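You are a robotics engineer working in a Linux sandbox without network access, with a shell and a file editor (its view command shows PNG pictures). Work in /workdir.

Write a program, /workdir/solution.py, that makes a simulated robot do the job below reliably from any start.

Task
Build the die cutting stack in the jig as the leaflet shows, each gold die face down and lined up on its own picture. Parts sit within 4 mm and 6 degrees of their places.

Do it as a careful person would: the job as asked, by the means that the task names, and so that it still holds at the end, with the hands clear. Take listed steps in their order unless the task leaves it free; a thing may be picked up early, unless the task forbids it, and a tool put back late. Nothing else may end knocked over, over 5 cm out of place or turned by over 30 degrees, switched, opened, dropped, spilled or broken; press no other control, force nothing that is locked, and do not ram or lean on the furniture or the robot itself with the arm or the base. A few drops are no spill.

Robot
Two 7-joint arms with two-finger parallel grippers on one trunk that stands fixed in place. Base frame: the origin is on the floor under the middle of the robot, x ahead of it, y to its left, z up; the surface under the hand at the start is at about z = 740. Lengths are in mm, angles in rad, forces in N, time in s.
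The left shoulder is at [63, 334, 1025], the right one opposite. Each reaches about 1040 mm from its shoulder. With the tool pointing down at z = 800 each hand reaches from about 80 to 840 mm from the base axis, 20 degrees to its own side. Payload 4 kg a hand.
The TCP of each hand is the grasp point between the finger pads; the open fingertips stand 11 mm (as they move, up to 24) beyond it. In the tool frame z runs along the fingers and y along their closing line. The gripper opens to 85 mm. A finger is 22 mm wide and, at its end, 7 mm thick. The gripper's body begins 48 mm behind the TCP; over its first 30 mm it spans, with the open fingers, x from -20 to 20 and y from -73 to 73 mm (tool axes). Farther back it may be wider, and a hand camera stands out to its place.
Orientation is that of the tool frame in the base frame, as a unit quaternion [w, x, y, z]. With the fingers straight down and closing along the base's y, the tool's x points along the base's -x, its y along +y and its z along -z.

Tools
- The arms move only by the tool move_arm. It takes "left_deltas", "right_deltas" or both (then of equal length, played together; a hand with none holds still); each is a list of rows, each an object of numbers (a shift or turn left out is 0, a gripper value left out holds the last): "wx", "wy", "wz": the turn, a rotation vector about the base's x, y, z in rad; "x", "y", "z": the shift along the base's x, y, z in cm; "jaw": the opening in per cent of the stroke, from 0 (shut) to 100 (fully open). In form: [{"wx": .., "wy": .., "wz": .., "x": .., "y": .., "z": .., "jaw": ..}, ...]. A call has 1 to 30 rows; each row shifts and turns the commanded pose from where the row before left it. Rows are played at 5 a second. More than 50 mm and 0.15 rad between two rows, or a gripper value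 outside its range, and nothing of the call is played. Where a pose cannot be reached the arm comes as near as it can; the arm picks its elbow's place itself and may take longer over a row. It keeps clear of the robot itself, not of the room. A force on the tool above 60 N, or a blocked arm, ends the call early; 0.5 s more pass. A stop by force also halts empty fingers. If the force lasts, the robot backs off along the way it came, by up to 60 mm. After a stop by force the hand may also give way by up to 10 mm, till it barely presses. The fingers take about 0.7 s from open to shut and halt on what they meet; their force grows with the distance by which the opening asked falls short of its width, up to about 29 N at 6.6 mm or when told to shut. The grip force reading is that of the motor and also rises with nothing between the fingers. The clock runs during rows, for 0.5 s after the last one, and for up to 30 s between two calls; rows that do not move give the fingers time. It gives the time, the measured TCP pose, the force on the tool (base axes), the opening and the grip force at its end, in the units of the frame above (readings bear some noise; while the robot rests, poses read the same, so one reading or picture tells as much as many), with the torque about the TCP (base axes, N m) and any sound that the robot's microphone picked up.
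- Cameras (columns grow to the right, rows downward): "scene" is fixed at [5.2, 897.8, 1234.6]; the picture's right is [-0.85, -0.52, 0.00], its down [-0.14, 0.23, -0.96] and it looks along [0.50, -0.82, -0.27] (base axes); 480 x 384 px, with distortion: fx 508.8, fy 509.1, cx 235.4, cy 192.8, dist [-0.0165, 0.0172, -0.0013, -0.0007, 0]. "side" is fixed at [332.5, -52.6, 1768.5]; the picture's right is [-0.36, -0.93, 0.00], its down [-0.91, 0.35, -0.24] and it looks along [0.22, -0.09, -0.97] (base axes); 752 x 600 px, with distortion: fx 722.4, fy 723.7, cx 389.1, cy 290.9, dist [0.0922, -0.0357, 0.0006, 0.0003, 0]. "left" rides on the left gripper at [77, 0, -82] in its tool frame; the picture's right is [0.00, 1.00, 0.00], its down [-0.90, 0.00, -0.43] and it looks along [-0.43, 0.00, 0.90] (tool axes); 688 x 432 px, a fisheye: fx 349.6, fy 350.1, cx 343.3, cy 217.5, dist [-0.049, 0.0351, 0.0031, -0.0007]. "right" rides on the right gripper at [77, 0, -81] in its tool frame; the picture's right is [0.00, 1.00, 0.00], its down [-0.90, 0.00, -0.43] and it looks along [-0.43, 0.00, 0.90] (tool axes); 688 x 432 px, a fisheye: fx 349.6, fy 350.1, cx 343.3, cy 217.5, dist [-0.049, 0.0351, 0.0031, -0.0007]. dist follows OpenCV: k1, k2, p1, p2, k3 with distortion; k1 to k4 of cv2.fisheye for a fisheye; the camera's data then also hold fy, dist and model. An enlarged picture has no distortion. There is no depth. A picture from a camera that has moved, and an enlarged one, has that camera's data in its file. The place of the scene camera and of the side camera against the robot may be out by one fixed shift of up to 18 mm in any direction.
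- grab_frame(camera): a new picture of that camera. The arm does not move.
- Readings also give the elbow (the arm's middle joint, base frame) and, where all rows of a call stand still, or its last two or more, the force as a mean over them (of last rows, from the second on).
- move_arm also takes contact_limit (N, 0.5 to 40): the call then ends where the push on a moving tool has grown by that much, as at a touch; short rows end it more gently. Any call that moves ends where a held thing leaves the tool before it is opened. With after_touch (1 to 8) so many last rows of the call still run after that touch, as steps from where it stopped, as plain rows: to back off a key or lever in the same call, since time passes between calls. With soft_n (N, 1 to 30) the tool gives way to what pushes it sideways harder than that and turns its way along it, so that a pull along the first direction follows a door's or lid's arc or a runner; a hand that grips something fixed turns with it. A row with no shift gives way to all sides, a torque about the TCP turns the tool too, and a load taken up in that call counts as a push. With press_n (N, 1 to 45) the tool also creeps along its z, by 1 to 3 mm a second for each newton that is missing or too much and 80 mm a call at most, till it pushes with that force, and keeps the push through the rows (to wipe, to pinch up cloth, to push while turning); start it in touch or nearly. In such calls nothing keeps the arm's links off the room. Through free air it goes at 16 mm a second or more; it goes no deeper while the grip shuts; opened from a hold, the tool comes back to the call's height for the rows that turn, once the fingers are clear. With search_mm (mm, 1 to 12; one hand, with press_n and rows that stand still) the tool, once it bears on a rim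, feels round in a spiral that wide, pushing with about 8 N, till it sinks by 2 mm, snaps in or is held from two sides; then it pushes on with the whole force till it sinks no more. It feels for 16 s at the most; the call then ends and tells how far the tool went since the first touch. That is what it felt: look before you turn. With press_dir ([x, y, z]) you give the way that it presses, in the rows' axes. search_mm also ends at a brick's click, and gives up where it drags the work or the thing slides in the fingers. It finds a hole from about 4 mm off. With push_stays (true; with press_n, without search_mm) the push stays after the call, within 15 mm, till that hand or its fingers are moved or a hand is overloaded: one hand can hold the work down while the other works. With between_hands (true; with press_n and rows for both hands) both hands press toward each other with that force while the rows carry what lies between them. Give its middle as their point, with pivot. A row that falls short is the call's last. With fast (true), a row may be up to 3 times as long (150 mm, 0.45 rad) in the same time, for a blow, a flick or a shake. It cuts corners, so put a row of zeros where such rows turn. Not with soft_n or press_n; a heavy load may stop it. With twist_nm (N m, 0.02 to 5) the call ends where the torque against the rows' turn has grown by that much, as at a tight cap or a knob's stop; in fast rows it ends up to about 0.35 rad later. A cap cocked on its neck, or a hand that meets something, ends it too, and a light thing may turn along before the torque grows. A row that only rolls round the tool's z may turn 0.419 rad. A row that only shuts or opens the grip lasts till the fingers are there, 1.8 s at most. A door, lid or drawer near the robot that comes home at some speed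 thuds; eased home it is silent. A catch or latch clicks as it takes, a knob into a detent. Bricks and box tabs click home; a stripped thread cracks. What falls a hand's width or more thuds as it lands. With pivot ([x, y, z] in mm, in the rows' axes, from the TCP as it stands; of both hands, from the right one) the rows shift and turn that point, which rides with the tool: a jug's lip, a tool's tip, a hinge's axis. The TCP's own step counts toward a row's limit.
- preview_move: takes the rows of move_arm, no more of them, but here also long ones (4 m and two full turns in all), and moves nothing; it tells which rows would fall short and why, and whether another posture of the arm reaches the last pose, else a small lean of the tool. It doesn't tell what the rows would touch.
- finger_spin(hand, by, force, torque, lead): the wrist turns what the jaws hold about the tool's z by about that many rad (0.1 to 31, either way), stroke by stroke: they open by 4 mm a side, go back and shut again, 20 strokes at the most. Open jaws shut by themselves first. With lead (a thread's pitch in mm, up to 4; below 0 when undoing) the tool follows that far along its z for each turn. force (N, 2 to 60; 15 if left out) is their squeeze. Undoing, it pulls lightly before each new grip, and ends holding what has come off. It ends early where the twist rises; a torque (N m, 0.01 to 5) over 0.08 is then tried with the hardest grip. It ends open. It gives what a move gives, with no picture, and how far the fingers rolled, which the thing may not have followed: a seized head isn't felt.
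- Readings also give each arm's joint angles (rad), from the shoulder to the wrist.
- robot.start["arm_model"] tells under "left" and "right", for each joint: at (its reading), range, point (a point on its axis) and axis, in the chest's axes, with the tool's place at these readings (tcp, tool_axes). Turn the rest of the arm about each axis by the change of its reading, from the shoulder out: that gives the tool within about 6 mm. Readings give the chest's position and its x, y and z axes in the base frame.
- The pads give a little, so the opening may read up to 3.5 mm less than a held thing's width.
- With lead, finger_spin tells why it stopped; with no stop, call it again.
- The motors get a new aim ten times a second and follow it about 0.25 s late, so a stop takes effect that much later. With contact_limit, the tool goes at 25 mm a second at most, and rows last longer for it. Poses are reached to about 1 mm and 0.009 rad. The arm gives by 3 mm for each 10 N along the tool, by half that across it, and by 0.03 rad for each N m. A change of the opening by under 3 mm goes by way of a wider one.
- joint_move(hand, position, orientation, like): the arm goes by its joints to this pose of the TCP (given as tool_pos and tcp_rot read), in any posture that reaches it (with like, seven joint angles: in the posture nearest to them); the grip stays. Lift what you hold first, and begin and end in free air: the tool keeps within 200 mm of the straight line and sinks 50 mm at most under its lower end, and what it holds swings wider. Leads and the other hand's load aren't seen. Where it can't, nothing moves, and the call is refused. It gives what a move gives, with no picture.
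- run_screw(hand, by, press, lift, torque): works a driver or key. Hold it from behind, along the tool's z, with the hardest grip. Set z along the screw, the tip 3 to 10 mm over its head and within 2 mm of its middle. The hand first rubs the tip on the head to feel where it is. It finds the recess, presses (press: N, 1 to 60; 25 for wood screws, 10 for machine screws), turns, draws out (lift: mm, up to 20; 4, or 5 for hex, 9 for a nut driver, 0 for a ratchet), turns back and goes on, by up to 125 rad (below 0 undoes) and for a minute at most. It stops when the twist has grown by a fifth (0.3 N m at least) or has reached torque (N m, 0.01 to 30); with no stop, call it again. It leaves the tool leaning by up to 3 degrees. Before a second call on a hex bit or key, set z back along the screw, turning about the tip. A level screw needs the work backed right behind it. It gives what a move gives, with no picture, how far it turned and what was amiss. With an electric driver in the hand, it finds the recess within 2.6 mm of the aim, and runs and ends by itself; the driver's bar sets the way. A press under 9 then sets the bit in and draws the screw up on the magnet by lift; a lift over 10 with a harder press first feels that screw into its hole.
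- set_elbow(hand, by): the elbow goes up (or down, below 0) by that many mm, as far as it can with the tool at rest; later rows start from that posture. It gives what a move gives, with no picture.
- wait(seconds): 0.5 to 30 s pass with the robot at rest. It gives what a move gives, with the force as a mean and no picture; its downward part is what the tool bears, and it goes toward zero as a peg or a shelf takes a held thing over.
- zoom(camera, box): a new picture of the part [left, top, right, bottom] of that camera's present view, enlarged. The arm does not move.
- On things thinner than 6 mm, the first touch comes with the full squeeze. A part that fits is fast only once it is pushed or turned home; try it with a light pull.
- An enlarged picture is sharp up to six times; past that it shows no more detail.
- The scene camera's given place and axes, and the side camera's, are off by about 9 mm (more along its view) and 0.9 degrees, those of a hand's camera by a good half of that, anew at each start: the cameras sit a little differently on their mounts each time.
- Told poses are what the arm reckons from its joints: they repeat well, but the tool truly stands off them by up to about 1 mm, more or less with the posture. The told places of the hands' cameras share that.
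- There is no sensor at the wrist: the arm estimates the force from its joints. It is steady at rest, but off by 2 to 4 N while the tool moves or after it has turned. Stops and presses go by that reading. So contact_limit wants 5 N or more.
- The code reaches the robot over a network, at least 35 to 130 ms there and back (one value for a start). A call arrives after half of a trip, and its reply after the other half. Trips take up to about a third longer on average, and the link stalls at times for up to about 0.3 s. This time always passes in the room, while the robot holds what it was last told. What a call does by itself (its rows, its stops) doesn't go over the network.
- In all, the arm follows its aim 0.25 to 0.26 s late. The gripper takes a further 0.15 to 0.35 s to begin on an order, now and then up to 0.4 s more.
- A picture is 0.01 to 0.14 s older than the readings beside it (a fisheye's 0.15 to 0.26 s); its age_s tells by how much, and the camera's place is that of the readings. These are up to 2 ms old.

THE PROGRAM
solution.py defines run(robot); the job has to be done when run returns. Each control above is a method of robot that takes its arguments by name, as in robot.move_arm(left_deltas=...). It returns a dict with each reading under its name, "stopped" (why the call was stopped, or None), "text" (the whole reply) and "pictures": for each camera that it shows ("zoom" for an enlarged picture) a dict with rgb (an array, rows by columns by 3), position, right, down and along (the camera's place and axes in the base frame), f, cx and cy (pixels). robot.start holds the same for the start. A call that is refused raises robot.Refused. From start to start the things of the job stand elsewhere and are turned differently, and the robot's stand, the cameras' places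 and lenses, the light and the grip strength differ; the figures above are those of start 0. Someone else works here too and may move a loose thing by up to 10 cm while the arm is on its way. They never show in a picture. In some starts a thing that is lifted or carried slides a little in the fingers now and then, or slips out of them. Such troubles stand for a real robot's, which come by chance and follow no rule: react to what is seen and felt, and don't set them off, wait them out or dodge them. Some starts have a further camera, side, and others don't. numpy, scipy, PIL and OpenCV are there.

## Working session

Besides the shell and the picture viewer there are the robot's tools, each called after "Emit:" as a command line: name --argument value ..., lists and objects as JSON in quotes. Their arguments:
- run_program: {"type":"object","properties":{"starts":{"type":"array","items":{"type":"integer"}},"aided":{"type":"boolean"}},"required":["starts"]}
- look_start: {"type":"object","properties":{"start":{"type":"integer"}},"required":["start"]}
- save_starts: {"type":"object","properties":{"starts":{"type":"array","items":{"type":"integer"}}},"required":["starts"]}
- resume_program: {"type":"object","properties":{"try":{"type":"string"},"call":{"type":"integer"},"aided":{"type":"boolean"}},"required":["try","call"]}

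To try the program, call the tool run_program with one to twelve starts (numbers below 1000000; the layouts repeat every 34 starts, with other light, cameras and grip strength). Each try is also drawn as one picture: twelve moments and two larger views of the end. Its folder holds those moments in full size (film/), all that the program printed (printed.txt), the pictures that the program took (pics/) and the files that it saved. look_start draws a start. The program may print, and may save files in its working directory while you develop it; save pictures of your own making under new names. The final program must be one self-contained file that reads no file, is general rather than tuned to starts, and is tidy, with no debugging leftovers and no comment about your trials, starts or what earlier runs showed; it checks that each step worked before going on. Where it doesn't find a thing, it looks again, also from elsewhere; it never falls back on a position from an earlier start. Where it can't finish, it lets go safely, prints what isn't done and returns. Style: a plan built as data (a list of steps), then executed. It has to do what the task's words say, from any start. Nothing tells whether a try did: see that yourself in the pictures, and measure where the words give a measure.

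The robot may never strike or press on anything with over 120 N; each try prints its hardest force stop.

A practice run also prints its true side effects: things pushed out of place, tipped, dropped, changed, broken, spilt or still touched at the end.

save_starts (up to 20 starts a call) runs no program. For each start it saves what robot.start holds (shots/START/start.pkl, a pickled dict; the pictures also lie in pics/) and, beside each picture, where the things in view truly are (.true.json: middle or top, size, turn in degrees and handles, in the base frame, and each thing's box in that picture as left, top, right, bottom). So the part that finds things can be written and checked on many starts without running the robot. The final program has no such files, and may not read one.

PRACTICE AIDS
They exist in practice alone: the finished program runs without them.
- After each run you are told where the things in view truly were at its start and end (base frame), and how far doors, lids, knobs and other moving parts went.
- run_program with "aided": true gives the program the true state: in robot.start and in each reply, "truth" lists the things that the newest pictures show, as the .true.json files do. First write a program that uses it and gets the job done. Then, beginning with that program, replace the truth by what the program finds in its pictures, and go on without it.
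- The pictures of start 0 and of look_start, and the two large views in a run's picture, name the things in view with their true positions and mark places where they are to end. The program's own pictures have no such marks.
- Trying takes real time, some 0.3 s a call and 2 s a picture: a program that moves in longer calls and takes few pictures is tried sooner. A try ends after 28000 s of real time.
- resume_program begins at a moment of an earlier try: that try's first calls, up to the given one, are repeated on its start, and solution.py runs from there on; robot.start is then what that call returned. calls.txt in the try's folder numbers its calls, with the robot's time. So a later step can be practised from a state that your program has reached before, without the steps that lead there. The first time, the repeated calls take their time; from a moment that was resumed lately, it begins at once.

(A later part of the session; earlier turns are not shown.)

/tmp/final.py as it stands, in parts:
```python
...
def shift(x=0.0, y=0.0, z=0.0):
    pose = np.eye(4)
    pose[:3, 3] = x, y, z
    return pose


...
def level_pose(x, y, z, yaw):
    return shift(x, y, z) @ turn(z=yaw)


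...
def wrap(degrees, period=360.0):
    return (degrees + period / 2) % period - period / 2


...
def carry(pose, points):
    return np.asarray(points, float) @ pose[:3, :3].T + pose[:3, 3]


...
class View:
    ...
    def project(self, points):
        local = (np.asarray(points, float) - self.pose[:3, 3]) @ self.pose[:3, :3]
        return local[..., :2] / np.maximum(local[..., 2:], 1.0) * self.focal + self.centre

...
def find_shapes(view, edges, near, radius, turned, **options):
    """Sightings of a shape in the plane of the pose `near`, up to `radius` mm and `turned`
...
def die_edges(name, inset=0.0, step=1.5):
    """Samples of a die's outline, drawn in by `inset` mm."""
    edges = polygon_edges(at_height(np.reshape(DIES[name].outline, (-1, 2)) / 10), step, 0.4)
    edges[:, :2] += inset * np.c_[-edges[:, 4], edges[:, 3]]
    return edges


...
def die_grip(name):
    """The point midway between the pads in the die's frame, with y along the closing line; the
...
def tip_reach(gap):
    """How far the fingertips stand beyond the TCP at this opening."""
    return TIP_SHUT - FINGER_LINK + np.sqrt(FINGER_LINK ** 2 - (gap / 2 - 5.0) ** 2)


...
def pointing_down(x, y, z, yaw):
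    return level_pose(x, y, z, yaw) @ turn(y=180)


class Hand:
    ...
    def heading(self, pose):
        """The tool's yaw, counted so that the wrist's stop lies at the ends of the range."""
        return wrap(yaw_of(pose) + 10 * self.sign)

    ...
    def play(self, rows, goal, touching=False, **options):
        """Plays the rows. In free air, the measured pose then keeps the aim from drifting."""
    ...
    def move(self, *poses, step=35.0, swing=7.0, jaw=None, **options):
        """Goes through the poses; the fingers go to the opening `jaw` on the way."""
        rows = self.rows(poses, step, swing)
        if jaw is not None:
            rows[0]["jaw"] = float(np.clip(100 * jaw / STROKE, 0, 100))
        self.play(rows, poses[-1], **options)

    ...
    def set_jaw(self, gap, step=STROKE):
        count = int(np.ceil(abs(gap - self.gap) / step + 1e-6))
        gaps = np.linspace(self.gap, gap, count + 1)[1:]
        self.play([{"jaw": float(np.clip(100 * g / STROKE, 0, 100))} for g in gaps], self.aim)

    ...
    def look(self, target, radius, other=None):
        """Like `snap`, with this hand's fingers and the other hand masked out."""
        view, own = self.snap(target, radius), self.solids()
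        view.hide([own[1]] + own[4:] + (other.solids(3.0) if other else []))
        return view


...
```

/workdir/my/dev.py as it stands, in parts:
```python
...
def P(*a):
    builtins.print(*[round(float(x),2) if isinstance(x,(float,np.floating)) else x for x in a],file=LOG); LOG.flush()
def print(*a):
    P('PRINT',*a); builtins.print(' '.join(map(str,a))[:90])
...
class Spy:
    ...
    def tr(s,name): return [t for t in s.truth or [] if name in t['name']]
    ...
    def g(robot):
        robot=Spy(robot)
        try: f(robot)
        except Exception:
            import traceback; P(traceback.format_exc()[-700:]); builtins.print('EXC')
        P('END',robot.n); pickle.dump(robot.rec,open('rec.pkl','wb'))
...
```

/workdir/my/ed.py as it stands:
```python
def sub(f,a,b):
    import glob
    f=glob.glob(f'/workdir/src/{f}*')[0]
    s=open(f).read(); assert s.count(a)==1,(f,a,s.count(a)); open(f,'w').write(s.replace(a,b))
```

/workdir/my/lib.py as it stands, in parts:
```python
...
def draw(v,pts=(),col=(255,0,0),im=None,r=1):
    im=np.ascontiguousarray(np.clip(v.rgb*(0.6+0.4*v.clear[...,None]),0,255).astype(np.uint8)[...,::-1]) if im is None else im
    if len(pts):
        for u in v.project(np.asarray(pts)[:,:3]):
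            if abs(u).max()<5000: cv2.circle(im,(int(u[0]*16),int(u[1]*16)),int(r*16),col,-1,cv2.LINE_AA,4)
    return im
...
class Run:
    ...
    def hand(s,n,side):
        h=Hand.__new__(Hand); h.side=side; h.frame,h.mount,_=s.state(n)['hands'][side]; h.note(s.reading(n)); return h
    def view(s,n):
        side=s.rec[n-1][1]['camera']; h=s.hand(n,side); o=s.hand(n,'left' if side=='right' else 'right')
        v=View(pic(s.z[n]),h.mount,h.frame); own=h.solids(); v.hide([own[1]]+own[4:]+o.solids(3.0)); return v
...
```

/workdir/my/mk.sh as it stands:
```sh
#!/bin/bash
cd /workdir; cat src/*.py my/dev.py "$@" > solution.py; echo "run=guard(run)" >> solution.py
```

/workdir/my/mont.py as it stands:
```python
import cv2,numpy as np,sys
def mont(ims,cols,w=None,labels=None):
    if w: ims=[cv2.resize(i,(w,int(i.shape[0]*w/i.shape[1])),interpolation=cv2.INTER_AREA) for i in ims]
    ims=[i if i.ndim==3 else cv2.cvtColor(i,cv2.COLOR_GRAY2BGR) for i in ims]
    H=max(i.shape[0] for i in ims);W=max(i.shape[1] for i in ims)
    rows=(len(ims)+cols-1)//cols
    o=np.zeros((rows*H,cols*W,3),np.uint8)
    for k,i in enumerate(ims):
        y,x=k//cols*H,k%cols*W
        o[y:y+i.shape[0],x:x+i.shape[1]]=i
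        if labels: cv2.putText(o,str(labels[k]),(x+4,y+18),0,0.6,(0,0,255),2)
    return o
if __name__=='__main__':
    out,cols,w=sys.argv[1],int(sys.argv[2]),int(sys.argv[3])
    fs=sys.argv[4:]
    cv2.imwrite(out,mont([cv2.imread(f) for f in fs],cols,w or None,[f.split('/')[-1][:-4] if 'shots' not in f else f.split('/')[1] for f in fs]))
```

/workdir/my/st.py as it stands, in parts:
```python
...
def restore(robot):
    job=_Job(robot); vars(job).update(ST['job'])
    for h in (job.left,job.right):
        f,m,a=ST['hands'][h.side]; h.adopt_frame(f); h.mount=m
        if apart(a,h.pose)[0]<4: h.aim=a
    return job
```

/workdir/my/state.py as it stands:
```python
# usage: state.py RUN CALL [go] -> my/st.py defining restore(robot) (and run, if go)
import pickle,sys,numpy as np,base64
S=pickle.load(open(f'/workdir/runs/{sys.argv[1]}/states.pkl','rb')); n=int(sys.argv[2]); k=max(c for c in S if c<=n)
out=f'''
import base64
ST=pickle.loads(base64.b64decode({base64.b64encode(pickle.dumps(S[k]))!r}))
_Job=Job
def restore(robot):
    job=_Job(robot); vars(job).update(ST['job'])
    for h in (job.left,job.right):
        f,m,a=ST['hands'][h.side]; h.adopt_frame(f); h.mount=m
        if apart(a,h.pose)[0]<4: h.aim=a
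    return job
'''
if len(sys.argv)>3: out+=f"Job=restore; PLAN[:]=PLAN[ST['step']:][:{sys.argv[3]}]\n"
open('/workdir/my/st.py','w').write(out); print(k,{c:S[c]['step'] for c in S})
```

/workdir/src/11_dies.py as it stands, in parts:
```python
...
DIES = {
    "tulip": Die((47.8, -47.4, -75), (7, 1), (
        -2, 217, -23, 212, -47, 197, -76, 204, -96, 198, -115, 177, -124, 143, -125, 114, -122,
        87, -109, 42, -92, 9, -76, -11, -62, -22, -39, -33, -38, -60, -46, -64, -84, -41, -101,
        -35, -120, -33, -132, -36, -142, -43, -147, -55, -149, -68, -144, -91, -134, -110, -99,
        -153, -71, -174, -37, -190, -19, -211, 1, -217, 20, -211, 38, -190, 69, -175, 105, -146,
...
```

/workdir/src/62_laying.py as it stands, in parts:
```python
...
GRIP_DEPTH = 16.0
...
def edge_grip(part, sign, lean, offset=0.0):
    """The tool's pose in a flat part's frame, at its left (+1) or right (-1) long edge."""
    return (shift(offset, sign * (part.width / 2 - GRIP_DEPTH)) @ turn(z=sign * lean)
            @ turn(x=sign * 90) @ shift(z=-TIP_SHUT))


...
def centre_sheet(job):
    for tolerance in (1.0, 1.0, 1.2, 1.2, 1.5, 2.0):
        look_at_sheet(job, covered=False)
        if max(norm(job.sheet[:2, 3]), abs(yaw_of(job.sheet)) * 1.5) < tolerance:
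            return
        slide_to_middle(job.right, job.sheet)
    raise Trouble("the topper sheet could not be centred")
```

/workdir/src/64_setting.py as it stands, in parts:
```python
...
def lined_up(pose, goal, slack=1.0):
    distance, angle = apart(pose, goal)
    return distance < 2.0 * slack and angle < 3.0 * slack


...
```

```bash
cd /workdir && ls runs | tr '\n' ' ' | cut -c1-700; cat my/e8.py | cut -c1-260; for r in 024 025 026 027; do echo == $r; cut -c1-170 runs/${r}_*/log.txt | head -24; done
```

```text
003_start2 004_start2 005_start2 006_start2 007_start2 008_start6 009_start6 010_start6 011_start6 012_start6 013_start6 014_start0 014_start18 014_start24 014_start33 014_start4 014_start8 015_start6 016_start6 017_start6 018_start6 019_start6 020_start6 021_start33 021_start6 022_start33 023_start33 024_start6 025_start6 026_start6 027_start6 028_start0 028_start1 028_start10 028_start13 028_start16 028_start2 028_start3 028_start4 028_start5 028_start7 028_start8 028_start9 029_start42 029_start43 030_start45 030_start46 030_start48 030_start49 030_start51 030_start52 030_start53 030_start54 030_start55 030_start58 030_start64 030_start67 
def run(robot):
    job=restore(robot); R=job.right; n='tulip'; e=die_edges(n)
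    goal=level_pose(-20,-20,3.5+1+0.8,-75)
    st={'d':goal}
    def see():
        v=R.look(st['d'][:3,3],60); s=find_shape(v,e,st['d'],25,60); st['d']=s.pose; return s.pose
    for tilt,dirn,off,pre,sqs in ((45,90,0,0.7,(0.6,1.2,1.8,2.4)),(45,90,0,2.5,(1.2,2.0)),(30,0,-11,2,(0.8,1.5,2.2))):
        d=see()
        F=turn(z=dirn-90)@shift(off); x,y,_=carry(inv(F),die_edges(n,step=.3)[:,:3]).T; h=y[abs(x)<(2 if tilt else 11)]; w=np.ptp(h); F=F@shift(y=(h.max()+h.min())/2)
        def tool(gap):
            low=(-11 if tilt else 0,0,tip_reach(gap))
            return min([d@F@pointing_down(0,0,-.8,yaw)@turn(y=tilt)@inv(shift(*low)) for yaw in (0,180)],key=lambda g:abs(R.heading(g)+40))
        P('TRY',robot.n,tilt,dirn,off,pre,'w',w)
        g=tool(w); R.move(shift(z=20)@g,jaw=w+5)
        for sq in sqs:
          try:
            d=see(); g=tool(w); R.move(shift(z=4)@g,shift(z=-2.5)@g,step=4,touching=True)
            z=R.pose[2,3]-tool(R.gap)[2,3]; f=R.force[2]
            R.move(shift(z=z-pre)@g,touching=True)
            R.play([{'jaw':100*(w-sq)/85}],R.aim,touching=True); P(sq,'z',z,f,'gap-w',R.gap-w,R.squeeze,R.force[2])
            R.move(shift(z=12)@R.aim,step=3); R.look(d[:3,3],50); P('   lift',R.gap-w,R.squeeze,robot.tr('tulip')[0]['centre'])
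            R.move(shift(z=2)@g,step=4)
          except Trouble as t: P(t)
          R.set_jaw(w+4)
        R.move(shift(z=45)@R.aim,jaw=55)
== 024
  4 find tulip [ -81.39 -299.53  -74.03] 0.97
  10 die grip 29.55 29.6 16.7 13.32 0.99
  13 die held [ 0.27  0.47  0.69 -1.69 -0.22  0.54] 0.99 29.6 0.34
see [-0.24 -0.57  0.   -0.   -0.   -1.15] 0.98
    T tulip die [612.0, -79.0, 794.0] -76.0 0 [794.0, 794.0]
    T garden topper sheet [633.0, -59.0, 793.0] -90.0 0 [793.0, 794.0]
TRY 0 90 0 4 w 43.21 -86.44 611.15
touch -2 0.75 5.2
45.21 45.1 0.4 [0.3 0.4 5.2] 0.86
    T tulip die [612.0, -79.0, 794.0] -76.0 0 [794.0, 794.0]
41.21 39.2 1.2 [-0.7  0.5  7.6] 1.75
    T tulip die [612.0, -79.0, 794.0] -76.0 0 [794.0, 794.0]
37.21 36.3 0.2 [-1.2 -0.5  8.7] 2.15
    T tulip die [612.0, -79.0, 794.0] -76.0 0 [794.0, 794.0]
lift 37.4 0.1
    T tulip die [612.0, -79.0, 794.0] -76.0 0 [794.0, 794.0]
    T garden topper sheet [633.0, -59.0, 793.0] -90.0 0 [793.0, 794.0]
see [-1.95 -2.24  0.   -0.    0.   -0.95] 0.88
    T tulip die [611.0, -79.0, 794.0] -76.0 0 [794.0, 794.0]
    T garden topper sheet [634.0, -59.0, 793.0] -90.0 0 [793.0, 794.0]
TRY 35 90 0 3 w 43.21 -86.24 661.59
touch 2 3.87 4.1
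45.21 45.9 1.0 [ 1.1 -1.6  2. ] 3.81
    T tulip die [611.0, -79.0, 794.0] -76.0 0 [794.0, 794.0]
== 025
  4 find tulip [ -81.41 -299.54  -74.07] 0.98
  10 die grip 29.55 29.6 18.9 12.85 0.98
  13 die held [ 0.43  1.4   1.01 -1.23 -0.28  1.06] 1.0 29.6 0.71
see [0.43 0.05 0.42] 1.0
TRY 17 0 90 0 0.5 1.5 w 43.21
touch -0.63 4.6
45.01 45.5 0.1 -0.1 0.04
41.71 41.4 0.0 1.4 0.21
lift 41.4 0.0
    T tulip die [492.0, -210.0, 740.0] -74.0 0 [740.0, 741.0]
see [-0.37 -1.87  0.36] 1.0
TRY 29 30 90 0 0.5 1.5 w 43.21
touch -0.29 7.4
45.01 44.8 0.4 0.4 -0.2
41.71 41.4 0.9 0.9 -0.14
lift 41.1 0.1
    T tulip die [490.0, -211.0, 740.0] -75.0 0 [740.0, 741.0]
see [-0.22 -4.51 -0.91] 1.0
TRY 41 0 0 -11 0.5 1.5 w 24.59
touch -0.77 6.0
26.39 24.1 0.1 3.9 0.29
23.09 23.3 0.4 4.4 0.24
lift 23.3 0.0
    T tulip die [489.0, -211.0, 740.0] -75.0 0 [740.0, 741.0]
== 026
TRY 3 0 7 1 0.7 w 29.55
0 z -0.08 3.4 gap-w 0.05 0.0 1.6 [ 0.06  0.81 -0.   -0.11 -0.02 -0.22]
   lift 0.05 0.1 [493.0, -210.0, 740.0]
0.4 z -0.07 4.3 gap-w 0.05 0.4 3.3 [ 0.72 -0.    0.1  -0.    0.   -0.08]
   lift -0.35 0.0 [493.0, -210.0, 740.0]
0.8 z 0.08 6.5 gap-w -1.05 0.4 3.2 [ 0.24  0.12 -0.24 -0.04  0.23  0.37]
   lift -1.05 0.0 [493.0, -210.0, 740.0]
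1.2 z -0.02 4.5 gap-w -1.45 0.7 2.9 [-0.19  0.38 -0.24 -0.02  0.11  0.25]
   lift -1.45 0.1 [493.0, -211.0, 740.0]
TRY 30 20 90 0 0.7 w 43.21
0.3 z 0.27 5.1 gap-w 0.09 0.0 2.3 [-0.14  0.21 -0.1  -0.02 -0.2  -0.21]
   lift 0.09 0.1 [491.0, -211.0, 740.0]
0.7 z 0.26 3.4 gap-w -0.71 0.5 1.5 [-0.4   0.23 -0.32 -0.04  0.04  0.21]
   lift -1.01 0.0 [491.0, -211.0, 740.0]
1.1 z 0.06 5.5 gap-w -0.31 0.3 0.8 [-0.2  -0.33 -0.14 -0.02  0.04  0.05]
   lift -0.31 0.0 [491.0, -212.0, 740.0]
TRY 51 0 90 0 0.7 w 43.21
0.3 z 0.18 2.2 gap-w -0.31 0.0 1.0 [-0.01 -0.24 -0.07 -0.07 -0.09  0.08]
   lift -0.31 0.1 [489.0, -212.0, 740.0]
0.7 z 0.25 5.0 gap-w 0.09 0.7 0.5 [-0.28  0.42  0.1  -0.02  0.16  0.08]
   lift 0.09 0.1 [488.0, -212.0, 740.0]
1.1 z 0.13 4.8 gap-w -1.01 0.3 0.5 [ 0.31 -0.26 -0.32 -0.02  0.16  0.08]
   lift -1.01 0.1 [489.0, -212.0, 740.0]
END 71
== 027
TRY 3 45 90 0 0.7 w 43.21
0.6 z -0.16 4.1 gap-w -0.71 0.3 2.3
   lift -0.71 0.0 [608.0, -84.0, 794.0]
  STOP 16 move_arm stopped in row 3 (right hand): the held thing left the tool; the commanded pose is now the measured one
stopped in row 3 (right hand): the held thing left the tool; the commanded pose is now the measured one
1.8 z -0.11 2.7 gap-w -1.01 0.0 1.1
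   lift -1.01 0.1 [603.0, -90.0, 794.0]
2.4 z -0.19 2.0 gap-w -2.51 0.6 2.9
   lift -2.51 0.1 [603.0, -92.0, 794.0]
TRY 35 45 90 0 2.5 w 43.21
1.2 z 0.18 3.0 gap-w -2.91 4.6 4.4
  STOP 41 move_arm stopped in row 4 (right hand): the held thing left the tool; the commanded pose is now the measured one
stopped in row 4 (right hand): the held thing left the tool; the commanded pose is now the measured one
2.0 z -0.19 2.2 gap-w -1.81 1.1 6.7
   lift -2.11 0.0 [602.0, -97.0, 795.0]
TRY 52 30 0 -11 2 w 24.59
0.8 z 1.47 2.8 gap-w -0.89 0.0 1.1
   lift -0.89 0.0 [605.0, -99.0, 795.0]
1.5 z 0.25 2.5 gap-w -0.89 0.8 3.5
   lift -0.89 0.2 [607.0, -94.0, 794.0]
2.2 z 0.22 3.1 gap-w -1.99 0.1 4.4
   lift -1.99 0.0 [607.0, -94.0, 794.0]
END 78
```

```bash
cd /workdir && cat > my/t.py <<'EOF'
from ed import sub
sub('62','''def centre_sheet(job):
''','''def centre_sheet(job):
    job.left.move(job.left.home)
''')
EOF
python3 my/t.py; head -5 my/e7.py | cut -c1-200; tail -3 runs/025_start6/calls.txt | cut -c1-100; python3 my/state.py 021_start6 110; cat > my/e10.py <<'EOF'
def run(robot):
    job=restore(robot); R=job.right; n='tulip'; e=die_edges(n)
    st={'d':inv(R.frame)@level_pose(492,-210,740.8,-74)}
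    def see():
        v=R.look(st['d'][:3,3],60); s=find_shapes(v,e,st['d'],25,60)[0]; st['d']=s.pose; return s.pose
    mid,w,_=die_grip(n)
    for pre,sqs in ((1.5,(-1.8,-1.4,-1.0,-0.6,-0.3)),(7,(-1.2,-0.6,0,0.8,1.6)),(14,(-0.6,0.5,2,3.5))):
        P('TRY',robot.n,pre,'w',w)
        for sq in sqs:
          try:
            d=see(); g=min([d@mid@pointing_down(0,0,tip_reach(w+1)-.8,yaw) for yaw in (0,180)],key=lambda g:abs(R.heading(g)+40))
            R.move(shift(z=6)@g,jaw=w+4.5)
            R.move(shift(z=-pre)@g,step=3,touching=True); z=R.pose[2,3]-g[2,3]; f=R.force[2]; g0=R.gap-w
            R.play([{'jaw':100*(w-sq)/85}]+[{'x':0}]*5,R.aim,touching=True); a=(R.gap-w,R.squeeze,R.force[2],R.pose[2,3]-g[2,3])
            P(sq,'z,f,gap',np.array([z,f,g0]),'-> gap,sq,f,z',np.array(a))
            R.move(shift(z=12)@g,step=3); R.look(d[:3,3],50); P('   lift',R.gap-w,R.squeeze,robot.tr('tulip')[0]['centre'])
            R.move(shift(z=2)@g,step=4)
          except Trouble as t: P(str(t)[:70])
          R.set_jaw(w+8); R.move(shift(z=40)@g,jaw=55)
EOF
my/mk.sh my/st.py my/e10.py
```

```text
def run(robot):
    job=restore(robot); R=job.right; n='tulip'; e=die_edges(n); F,w,op=die_grip(n)
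    goal=job.sheet@picture_pose(n)@shift(z=1)
    def see():
        v=R.look(goal[:3,3],60); s=find_shape(v,e,goal,25,40); P('see',six(inv(goal)@s.pose),s.share); robot.show('tulip','sheet'); return s.pose
210 347.3 s move_arm
211 348.8 s move_arm
212 350.2 s move_arm
106 {0: 0, 32: 1, 65: 2, 98: 3, 106: 4, 123: 5, 138: 6, 153: 7, 168: 8, 183: 9, 198: 10, 213: 11, 228: 12, 244: 13}
```

Emit:
resume_program --try "025_start6" --call 122 --aided true

```text
start 6: the program ran to its end; ended at 337 s after 87 calls; force stops 0; side effects: none; picture: runs/031_start6/film.png
truly, at the start (base frame, mm): green cutting plate middle [649.0, 234.0, 827.0], turned -63.0 degrees; garden topper sheet middle [672.0, 189.0, 826.0], turned -63.0 degrees; wild rose die middle [541.0, -431.0, 776.0], turned -74.0 degrees; butterfly die middle [718.0, -311.0, 776.0], turned -149.0 degrees; tulip die middle [552.0, -360.0, 776.0], turned -74.0 degrees; heart die middle [616.0, -440.0, 776.0], turned -126.0 degrees; teacup die middle [563.0, -289.0, 776.0], turned -64.0 degrees; bow die middle [629.0, -371.0, 776.0], turned -114.0 degrees; bluebird die middle [697.0, -455.0, 776.0], turned -79.0 degrees; oak leaf die middle [639.0, -300.0, 776.0], turned -94.0 degrees; gift tag die middle [709.0, -383.0, 776.0], turned -109.0 degrees; milky shim middle [627.0, 278.0, 827.0], turned -63.0 degrees; green cutting plate middle [605.0, 323.0, 827.0], turned -63.0 degrees; plate rack middle [639.0, 254.0, 759.0], turned -63.0 degrees; die board middle [630.0, -371.0, 758.0], turned -99.0 degrees
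truly, at the end (base frame, mm): green cutting plate middle [633.0, -59.0, 792.0], turned -90.0 degrees; garden topper sheet middle [633.0, -59.0, 793.0], turned -90.0 degrees; wild rose die middle [541.0, -431.0, 776.0], turned -74.0 degrees; butterfly die middle [718.0, -311.0, 776.0], turned -149.0 degrees; tulip die middle [489.0, -200.0, 740.0], turned -74.0 degrees; heart die middle [616.0, -440.0, 776.0], turned -126.0 degrees; teacup die middle [563.0, -289.0, 776.0], turned -64.0 degrees; bow die middle [629.0, -371.0, 776.0], turned -114.0 degrees; bluebird die middle [697.0, -455.0, 776.0], turned -79.0 degrees; oak leaf die middle [639.0, -300.0, 776.0], turned -94.0 degrees; gift tag die middle [709.0, -383.0, 776.0], turned -109.0 degrees; milky shim middle [627.0, 278.0, 827.0], turned -63.0 degrees; green cutting plate middle [605.0, 323.0, 827.0], turned -63.0 degrees; die board middle [630.0, -371.0, 758.0], turned -99.0 degrees; die stack leaflet middle [884.0, -111.0, 873.0], turned -86.0 degrees; plate rack middle [639.0, 254.0, 759.0], turned -63.0 degrees
EXC
```

```bash
cd /workdir && cut -c1-150 runs/031*/log.txt
```

```text
TRY 2 1.5 w 29.55
-1.8 z,f,gap [-0.87  0.8   4.85] -> gap,sq,f,z [ 1.85  0.    1.5  -0.57]
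   lift 1.85 0.1 [493.0, -210.0, 740.0]
-1.4 z,f,gap [-0.97  2.5   4.85] -> gap,sq,f,z [ 0.75  0.1   3.3  -0.67]
   lift 0.75 0.2 [493.0, -210.0, 740.0]
-1.0 z,f,gap [-1.07  0.9   4.85] -> gap,sq,f,z [ 1.15  0.5   0.4  -0.57]
   lift 1.15 0.0 [493.0, -210.0, 740.0]
-0.6 z,f,gap [-0.97  0.6   4.85] -> gap,sq,f,z [ 1.15  0.6   2.8  -0.67]
   lift 1.15 0.0 [493.0, -210.0, 740.0]
-0.3 z,f,gap [-0.97  1.2   5.25] -> gap,sq,f,z [ 0.75  0.6   4.3  -0.47]
   lift 0.45 0.1 [493.0, -210.0, 740.0]
TRY 47 7 w 29.55
-1.2 z,f,gap [-0.97 13.4   4.85] -> gap,sq,f,z [ 1.15  1.   14.2  -0.67]
   lift 0.75 0.1 [492.0, -208.0, 740.0]
  STOP 60 move_arm stopped in row 8 (right hand): the held thing left the tool; the commanded pose is now the measured one
stopped in row 8 (right hand): the held thing left the tool; the comma
0 z,f,gap [-0.97 13.7   5.25] -> gap,sq,f,z [-2.95  5.9  14.7  -0.17]
  STOP 67 move_arm stopped in row 6 (right hand): the held thing left the tool; the commanded pose is now the measured one
stopped in row 6 (right hand): the held thing left the tool; the comma
  STOP 73 move_arm stopped in row 3 (right hand): the held thing left the tool; the commanded pose is now the measured one
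stopped in row 3 (right hand): the held thing left the tool; the comma
1.6 z,f,gap [-0.87 13.    4.45] -> gap,sq,f,z [-4.05  6.4  13.4  -0.17]
  STOP 80 move_arm stopped in row 5 (right hand): the held thing left the tool; the commanded pose is now the measured one
stopped in row 5 (right hand): the held thing left the tool; the comma
TRY 82 14 w 29.55
the right hand fell short by 13 mm, 0 deg
Traceback (most recent call last):
  File "solution.py", line 1362, in g
    try: f(robot)
         ~^^^^^^^
  File "solution.py", line 1395, in run
    R.set_jaw(w+8); R.move(shift(z=40)@g,jaw=55)
                    ~~~~~~^^^^^^^^^^^^^^^^^^^^^^
  File "solution.py", line 760, in move
    self.play(rows, poses[-1], **options)
    ~~~~~~~~~^^^^^^^^^^^^^^^^^^^^^^^^^^^^
  File "solution.py", line 753, in play
    raise Trouble(f"the {self.side} hand fell short by {distance:.0f} mm, {angle:.0f} deg")
<run_path>.Trouble: the right hand fell short by 13 mm, 0 deg

END 87
```

```bash
cd /workdir; cat > my/errs.py <<'EOF'
from lib import *
E={}
for d in sorted(sum([glob.glob(f'/workdir/runs/{a}_*') for a in sys.argv[1:]],[])):
    rec=pickle.load(open(d+'/rec.pkl','rb')); T={}
    for k,kw,r in rec:
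        for t in r.get('truth') or []: T[t['name']]=t
    s=[t for n,t in T.items() if 'sheet' in n][0]; c=np.array(s['centre'][:2]); J=np.round((c-[633,-10])/50)*50+[633,-10]
    if s['centre'][2]>800: continue
    E.setdefault('sheet',[]).append([*(c-J),0,0,wrap(s['yaw']+90)])
    for k in DIES:
        t=[t for n,t in T.items() if k in n][0]; p=DIES[k].picture; e=np.array(t['centre'][:2])-p[:2]
        if norm(e-J)<10: E.setdefault(k,[]).append([*(e-J),*(e-c),wrap(t['yaw']-p[2])])
for k,v in E.items(): v=np.array(v); print(k[:9].ljust(9),len(v),'mean',v.mean(0),'sd',v.std(0)[[0,1,4]],'max jig/sheet/deg',norm(v[:,:2],axis=1).max().round(1),norm(v[:,2:4],axis=1).max().round(1),abs(v[:,4]).max())
EOF
python3 my/errs.py 030; grep -o '"[a-z ]*": Die(([^)]*)' src/11_dies.py; cat > my/t.py <<'EOF'
from lib import *
r=Run('030_start54'); v=r.view(258); p=v.project(carry(inv(r.hand(258,'right').frame),[(565,-230,745)]))[0].astype(int); im=draw(v)
c=cv2.resize(im[p[1]-60:p[1]+60,p[0]-60:p[0]+60],(688,688),interpolation=cv2.INTER_CUBIC); cv2.imwrite('/tmp/a.png',np.hstack([im,c]))
EOF
python3 my/t.py
```

```text
sheet     12 mean [0.58 0.58 0.   0.   0.  ] sd [0.49 0.76 0.  ] max jig/sheet/deg 2.0 0.0 0.0
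tulip     12 mean [-0.05  0.4  -0.63 -0.18  0.58] sd [1.01 0.91 0.86] max jig/sheet/deg 2.3 3.2 2.0
butterfly 12 mean [ 0.37  0.4  -0.22 -0.18  0.08] sd [1.03 0.87 0.64] max jig/sheet/deg 2.3 1.7 1.0
wild rose 12 mean [ 0.4   1.07 -0.18  0.48 -2.  ] sd [0.82 0.99 0.82] max jig/sheet/deg 2.9 2.4 3.0
bow       12 mean [ 0.28  0.1  -0.3  -0.48  0.17] sd [0.76 0.87 0.69] max jig/sheet/deg 2.0 2.4 1.0
teacup    12 mean [ 0.42  0.17 -0.17 -0.42  0.  ] sd [0.76 0.69 0.71] max jig/sheet/deg 2.0 2.2 1.0
heart     12 mean [ 0.57  0.52 -0.02 -0.07 -1.08] sd [1.07 0.86 0.86] max jig/sheet/deg 2.5 1.7 3.0
gift tag  12 mean [0.7  0.77 0.12 0.18 0.5 ] sd [1.19 0.9  1.38] max jig/sheet/deg 3.4 2.0 3.0
oak leaf  12 mean [ 0.4   0.55 -0.18 -0.03 -1.08] sd [0.41 0.6  0.86] max jig/sheet/deg 1.8 1.8 2.0
bluebird  11 mean [ 0.83  0.76  0.28  0.22 -0.55] sd [0.45 0.88 0.89] max jig/sheet/deg 2.4 1.4 2.0
"tulip": Die((47.8, -47.4, -75)
"butterfly": Die((47.3, 2.1, -110)
"wild rose": Die((47.6, 48.1, -90)
"bow": Die((-0.2, -48.6, -80)
"teacup": Die((0.0, 0.0, -90)
"heart": Die((-1.4, 49.4, -102)
"gift tag": Die((-46.2, -46.6, -65)
"oak leaf": Die((-48.4, 2.2, -125)
"bluebird": Die((-48.1, 47.6, -90)
```

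View /tmp/a.png

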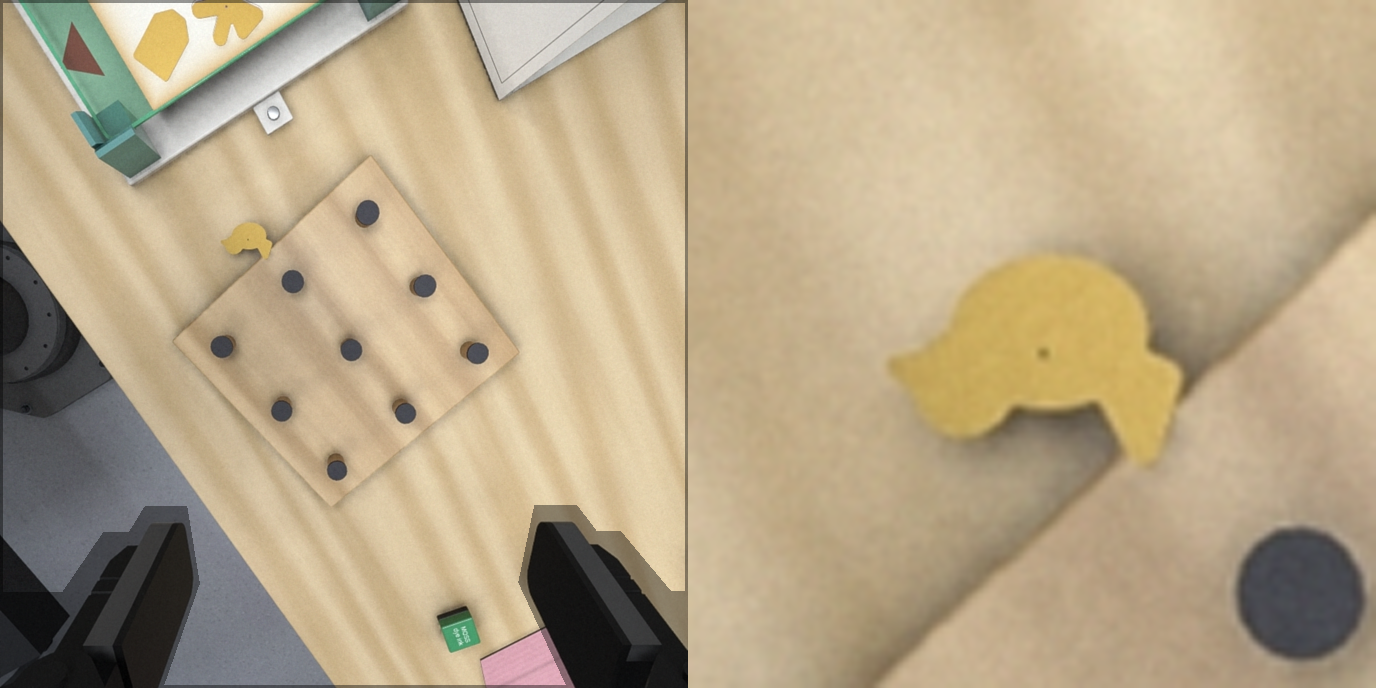

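```bash
cd /workdir && cat > my/t.py <<'EOF'
from ed import sub
sub('62','GRIP_DEPTH = 16.0\n','DRAW_DEPTH, LAY_DEPTH = 28.0, 16.0\n')
sub('62','''def edge_grip(part, sign, lean, offset=0.0):''','''def edge_grip(part, sign, depth, lean, offset=0.0):''')
sub('62','part.width / 2 - GRIP_DEPTH','part.width / 2 - depth')
sub('62','edge_grip(part, 1, lean, offset)','edge_grip(part, 1, DRAW_DEPTH, lean, offset)')
sub('62','edge_grip(part, -1, 15)','edge_grip(part, -1, LAY_DEPTH, 15)')
sub('62','hand.move(shift(z=90) @ pose @ grip, shift(z=40) @ pose @ grip, jaw=30)','hand.move(shift(z=100) @ pose @ grip, shift(z=52) @ pose @ grip, jaw=30)')
sub('62','hand.move(shift(z=25) @ pose @ grip, pose @ grip, step=5','hand.move(shift(z=38) @ pose @ grip, pose @ grip, step=5')
sub('62','left.aim @ shift(z=-60)','left.aim @ shift(z=-70)')
sub('64','distance < 2.0 * slack and angle < 3.0 * slack','distance < 1.5 * slack and angle < 2.5 * slack')
sub('64','''    for eye in (None, *((30, 0, 170), (-30, -50, 180), (0, 40, 190)) * 3):
''','''    for looks, eye in enumerate((None, *((30, 0, 170), (-30, -50, 180), (0, 20, 190)) * 3)):
''')
sub('64','if lined_up(seen, goal):','if lined_up(seen, goal, slack=1 + 0.1 * looks):')
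sub('64','def lined_up(pose, goal, slack=1.0):','def lined_up(pose, goal, slack):')
sub('64','DIES, slack=1.15','DIES, slack=1.3'); sub('64','amiss, slack=2.0','amiss, slack=2.4')
EOF
python3 my/t.py; my/mk.sh
```

```text
(no output)
```

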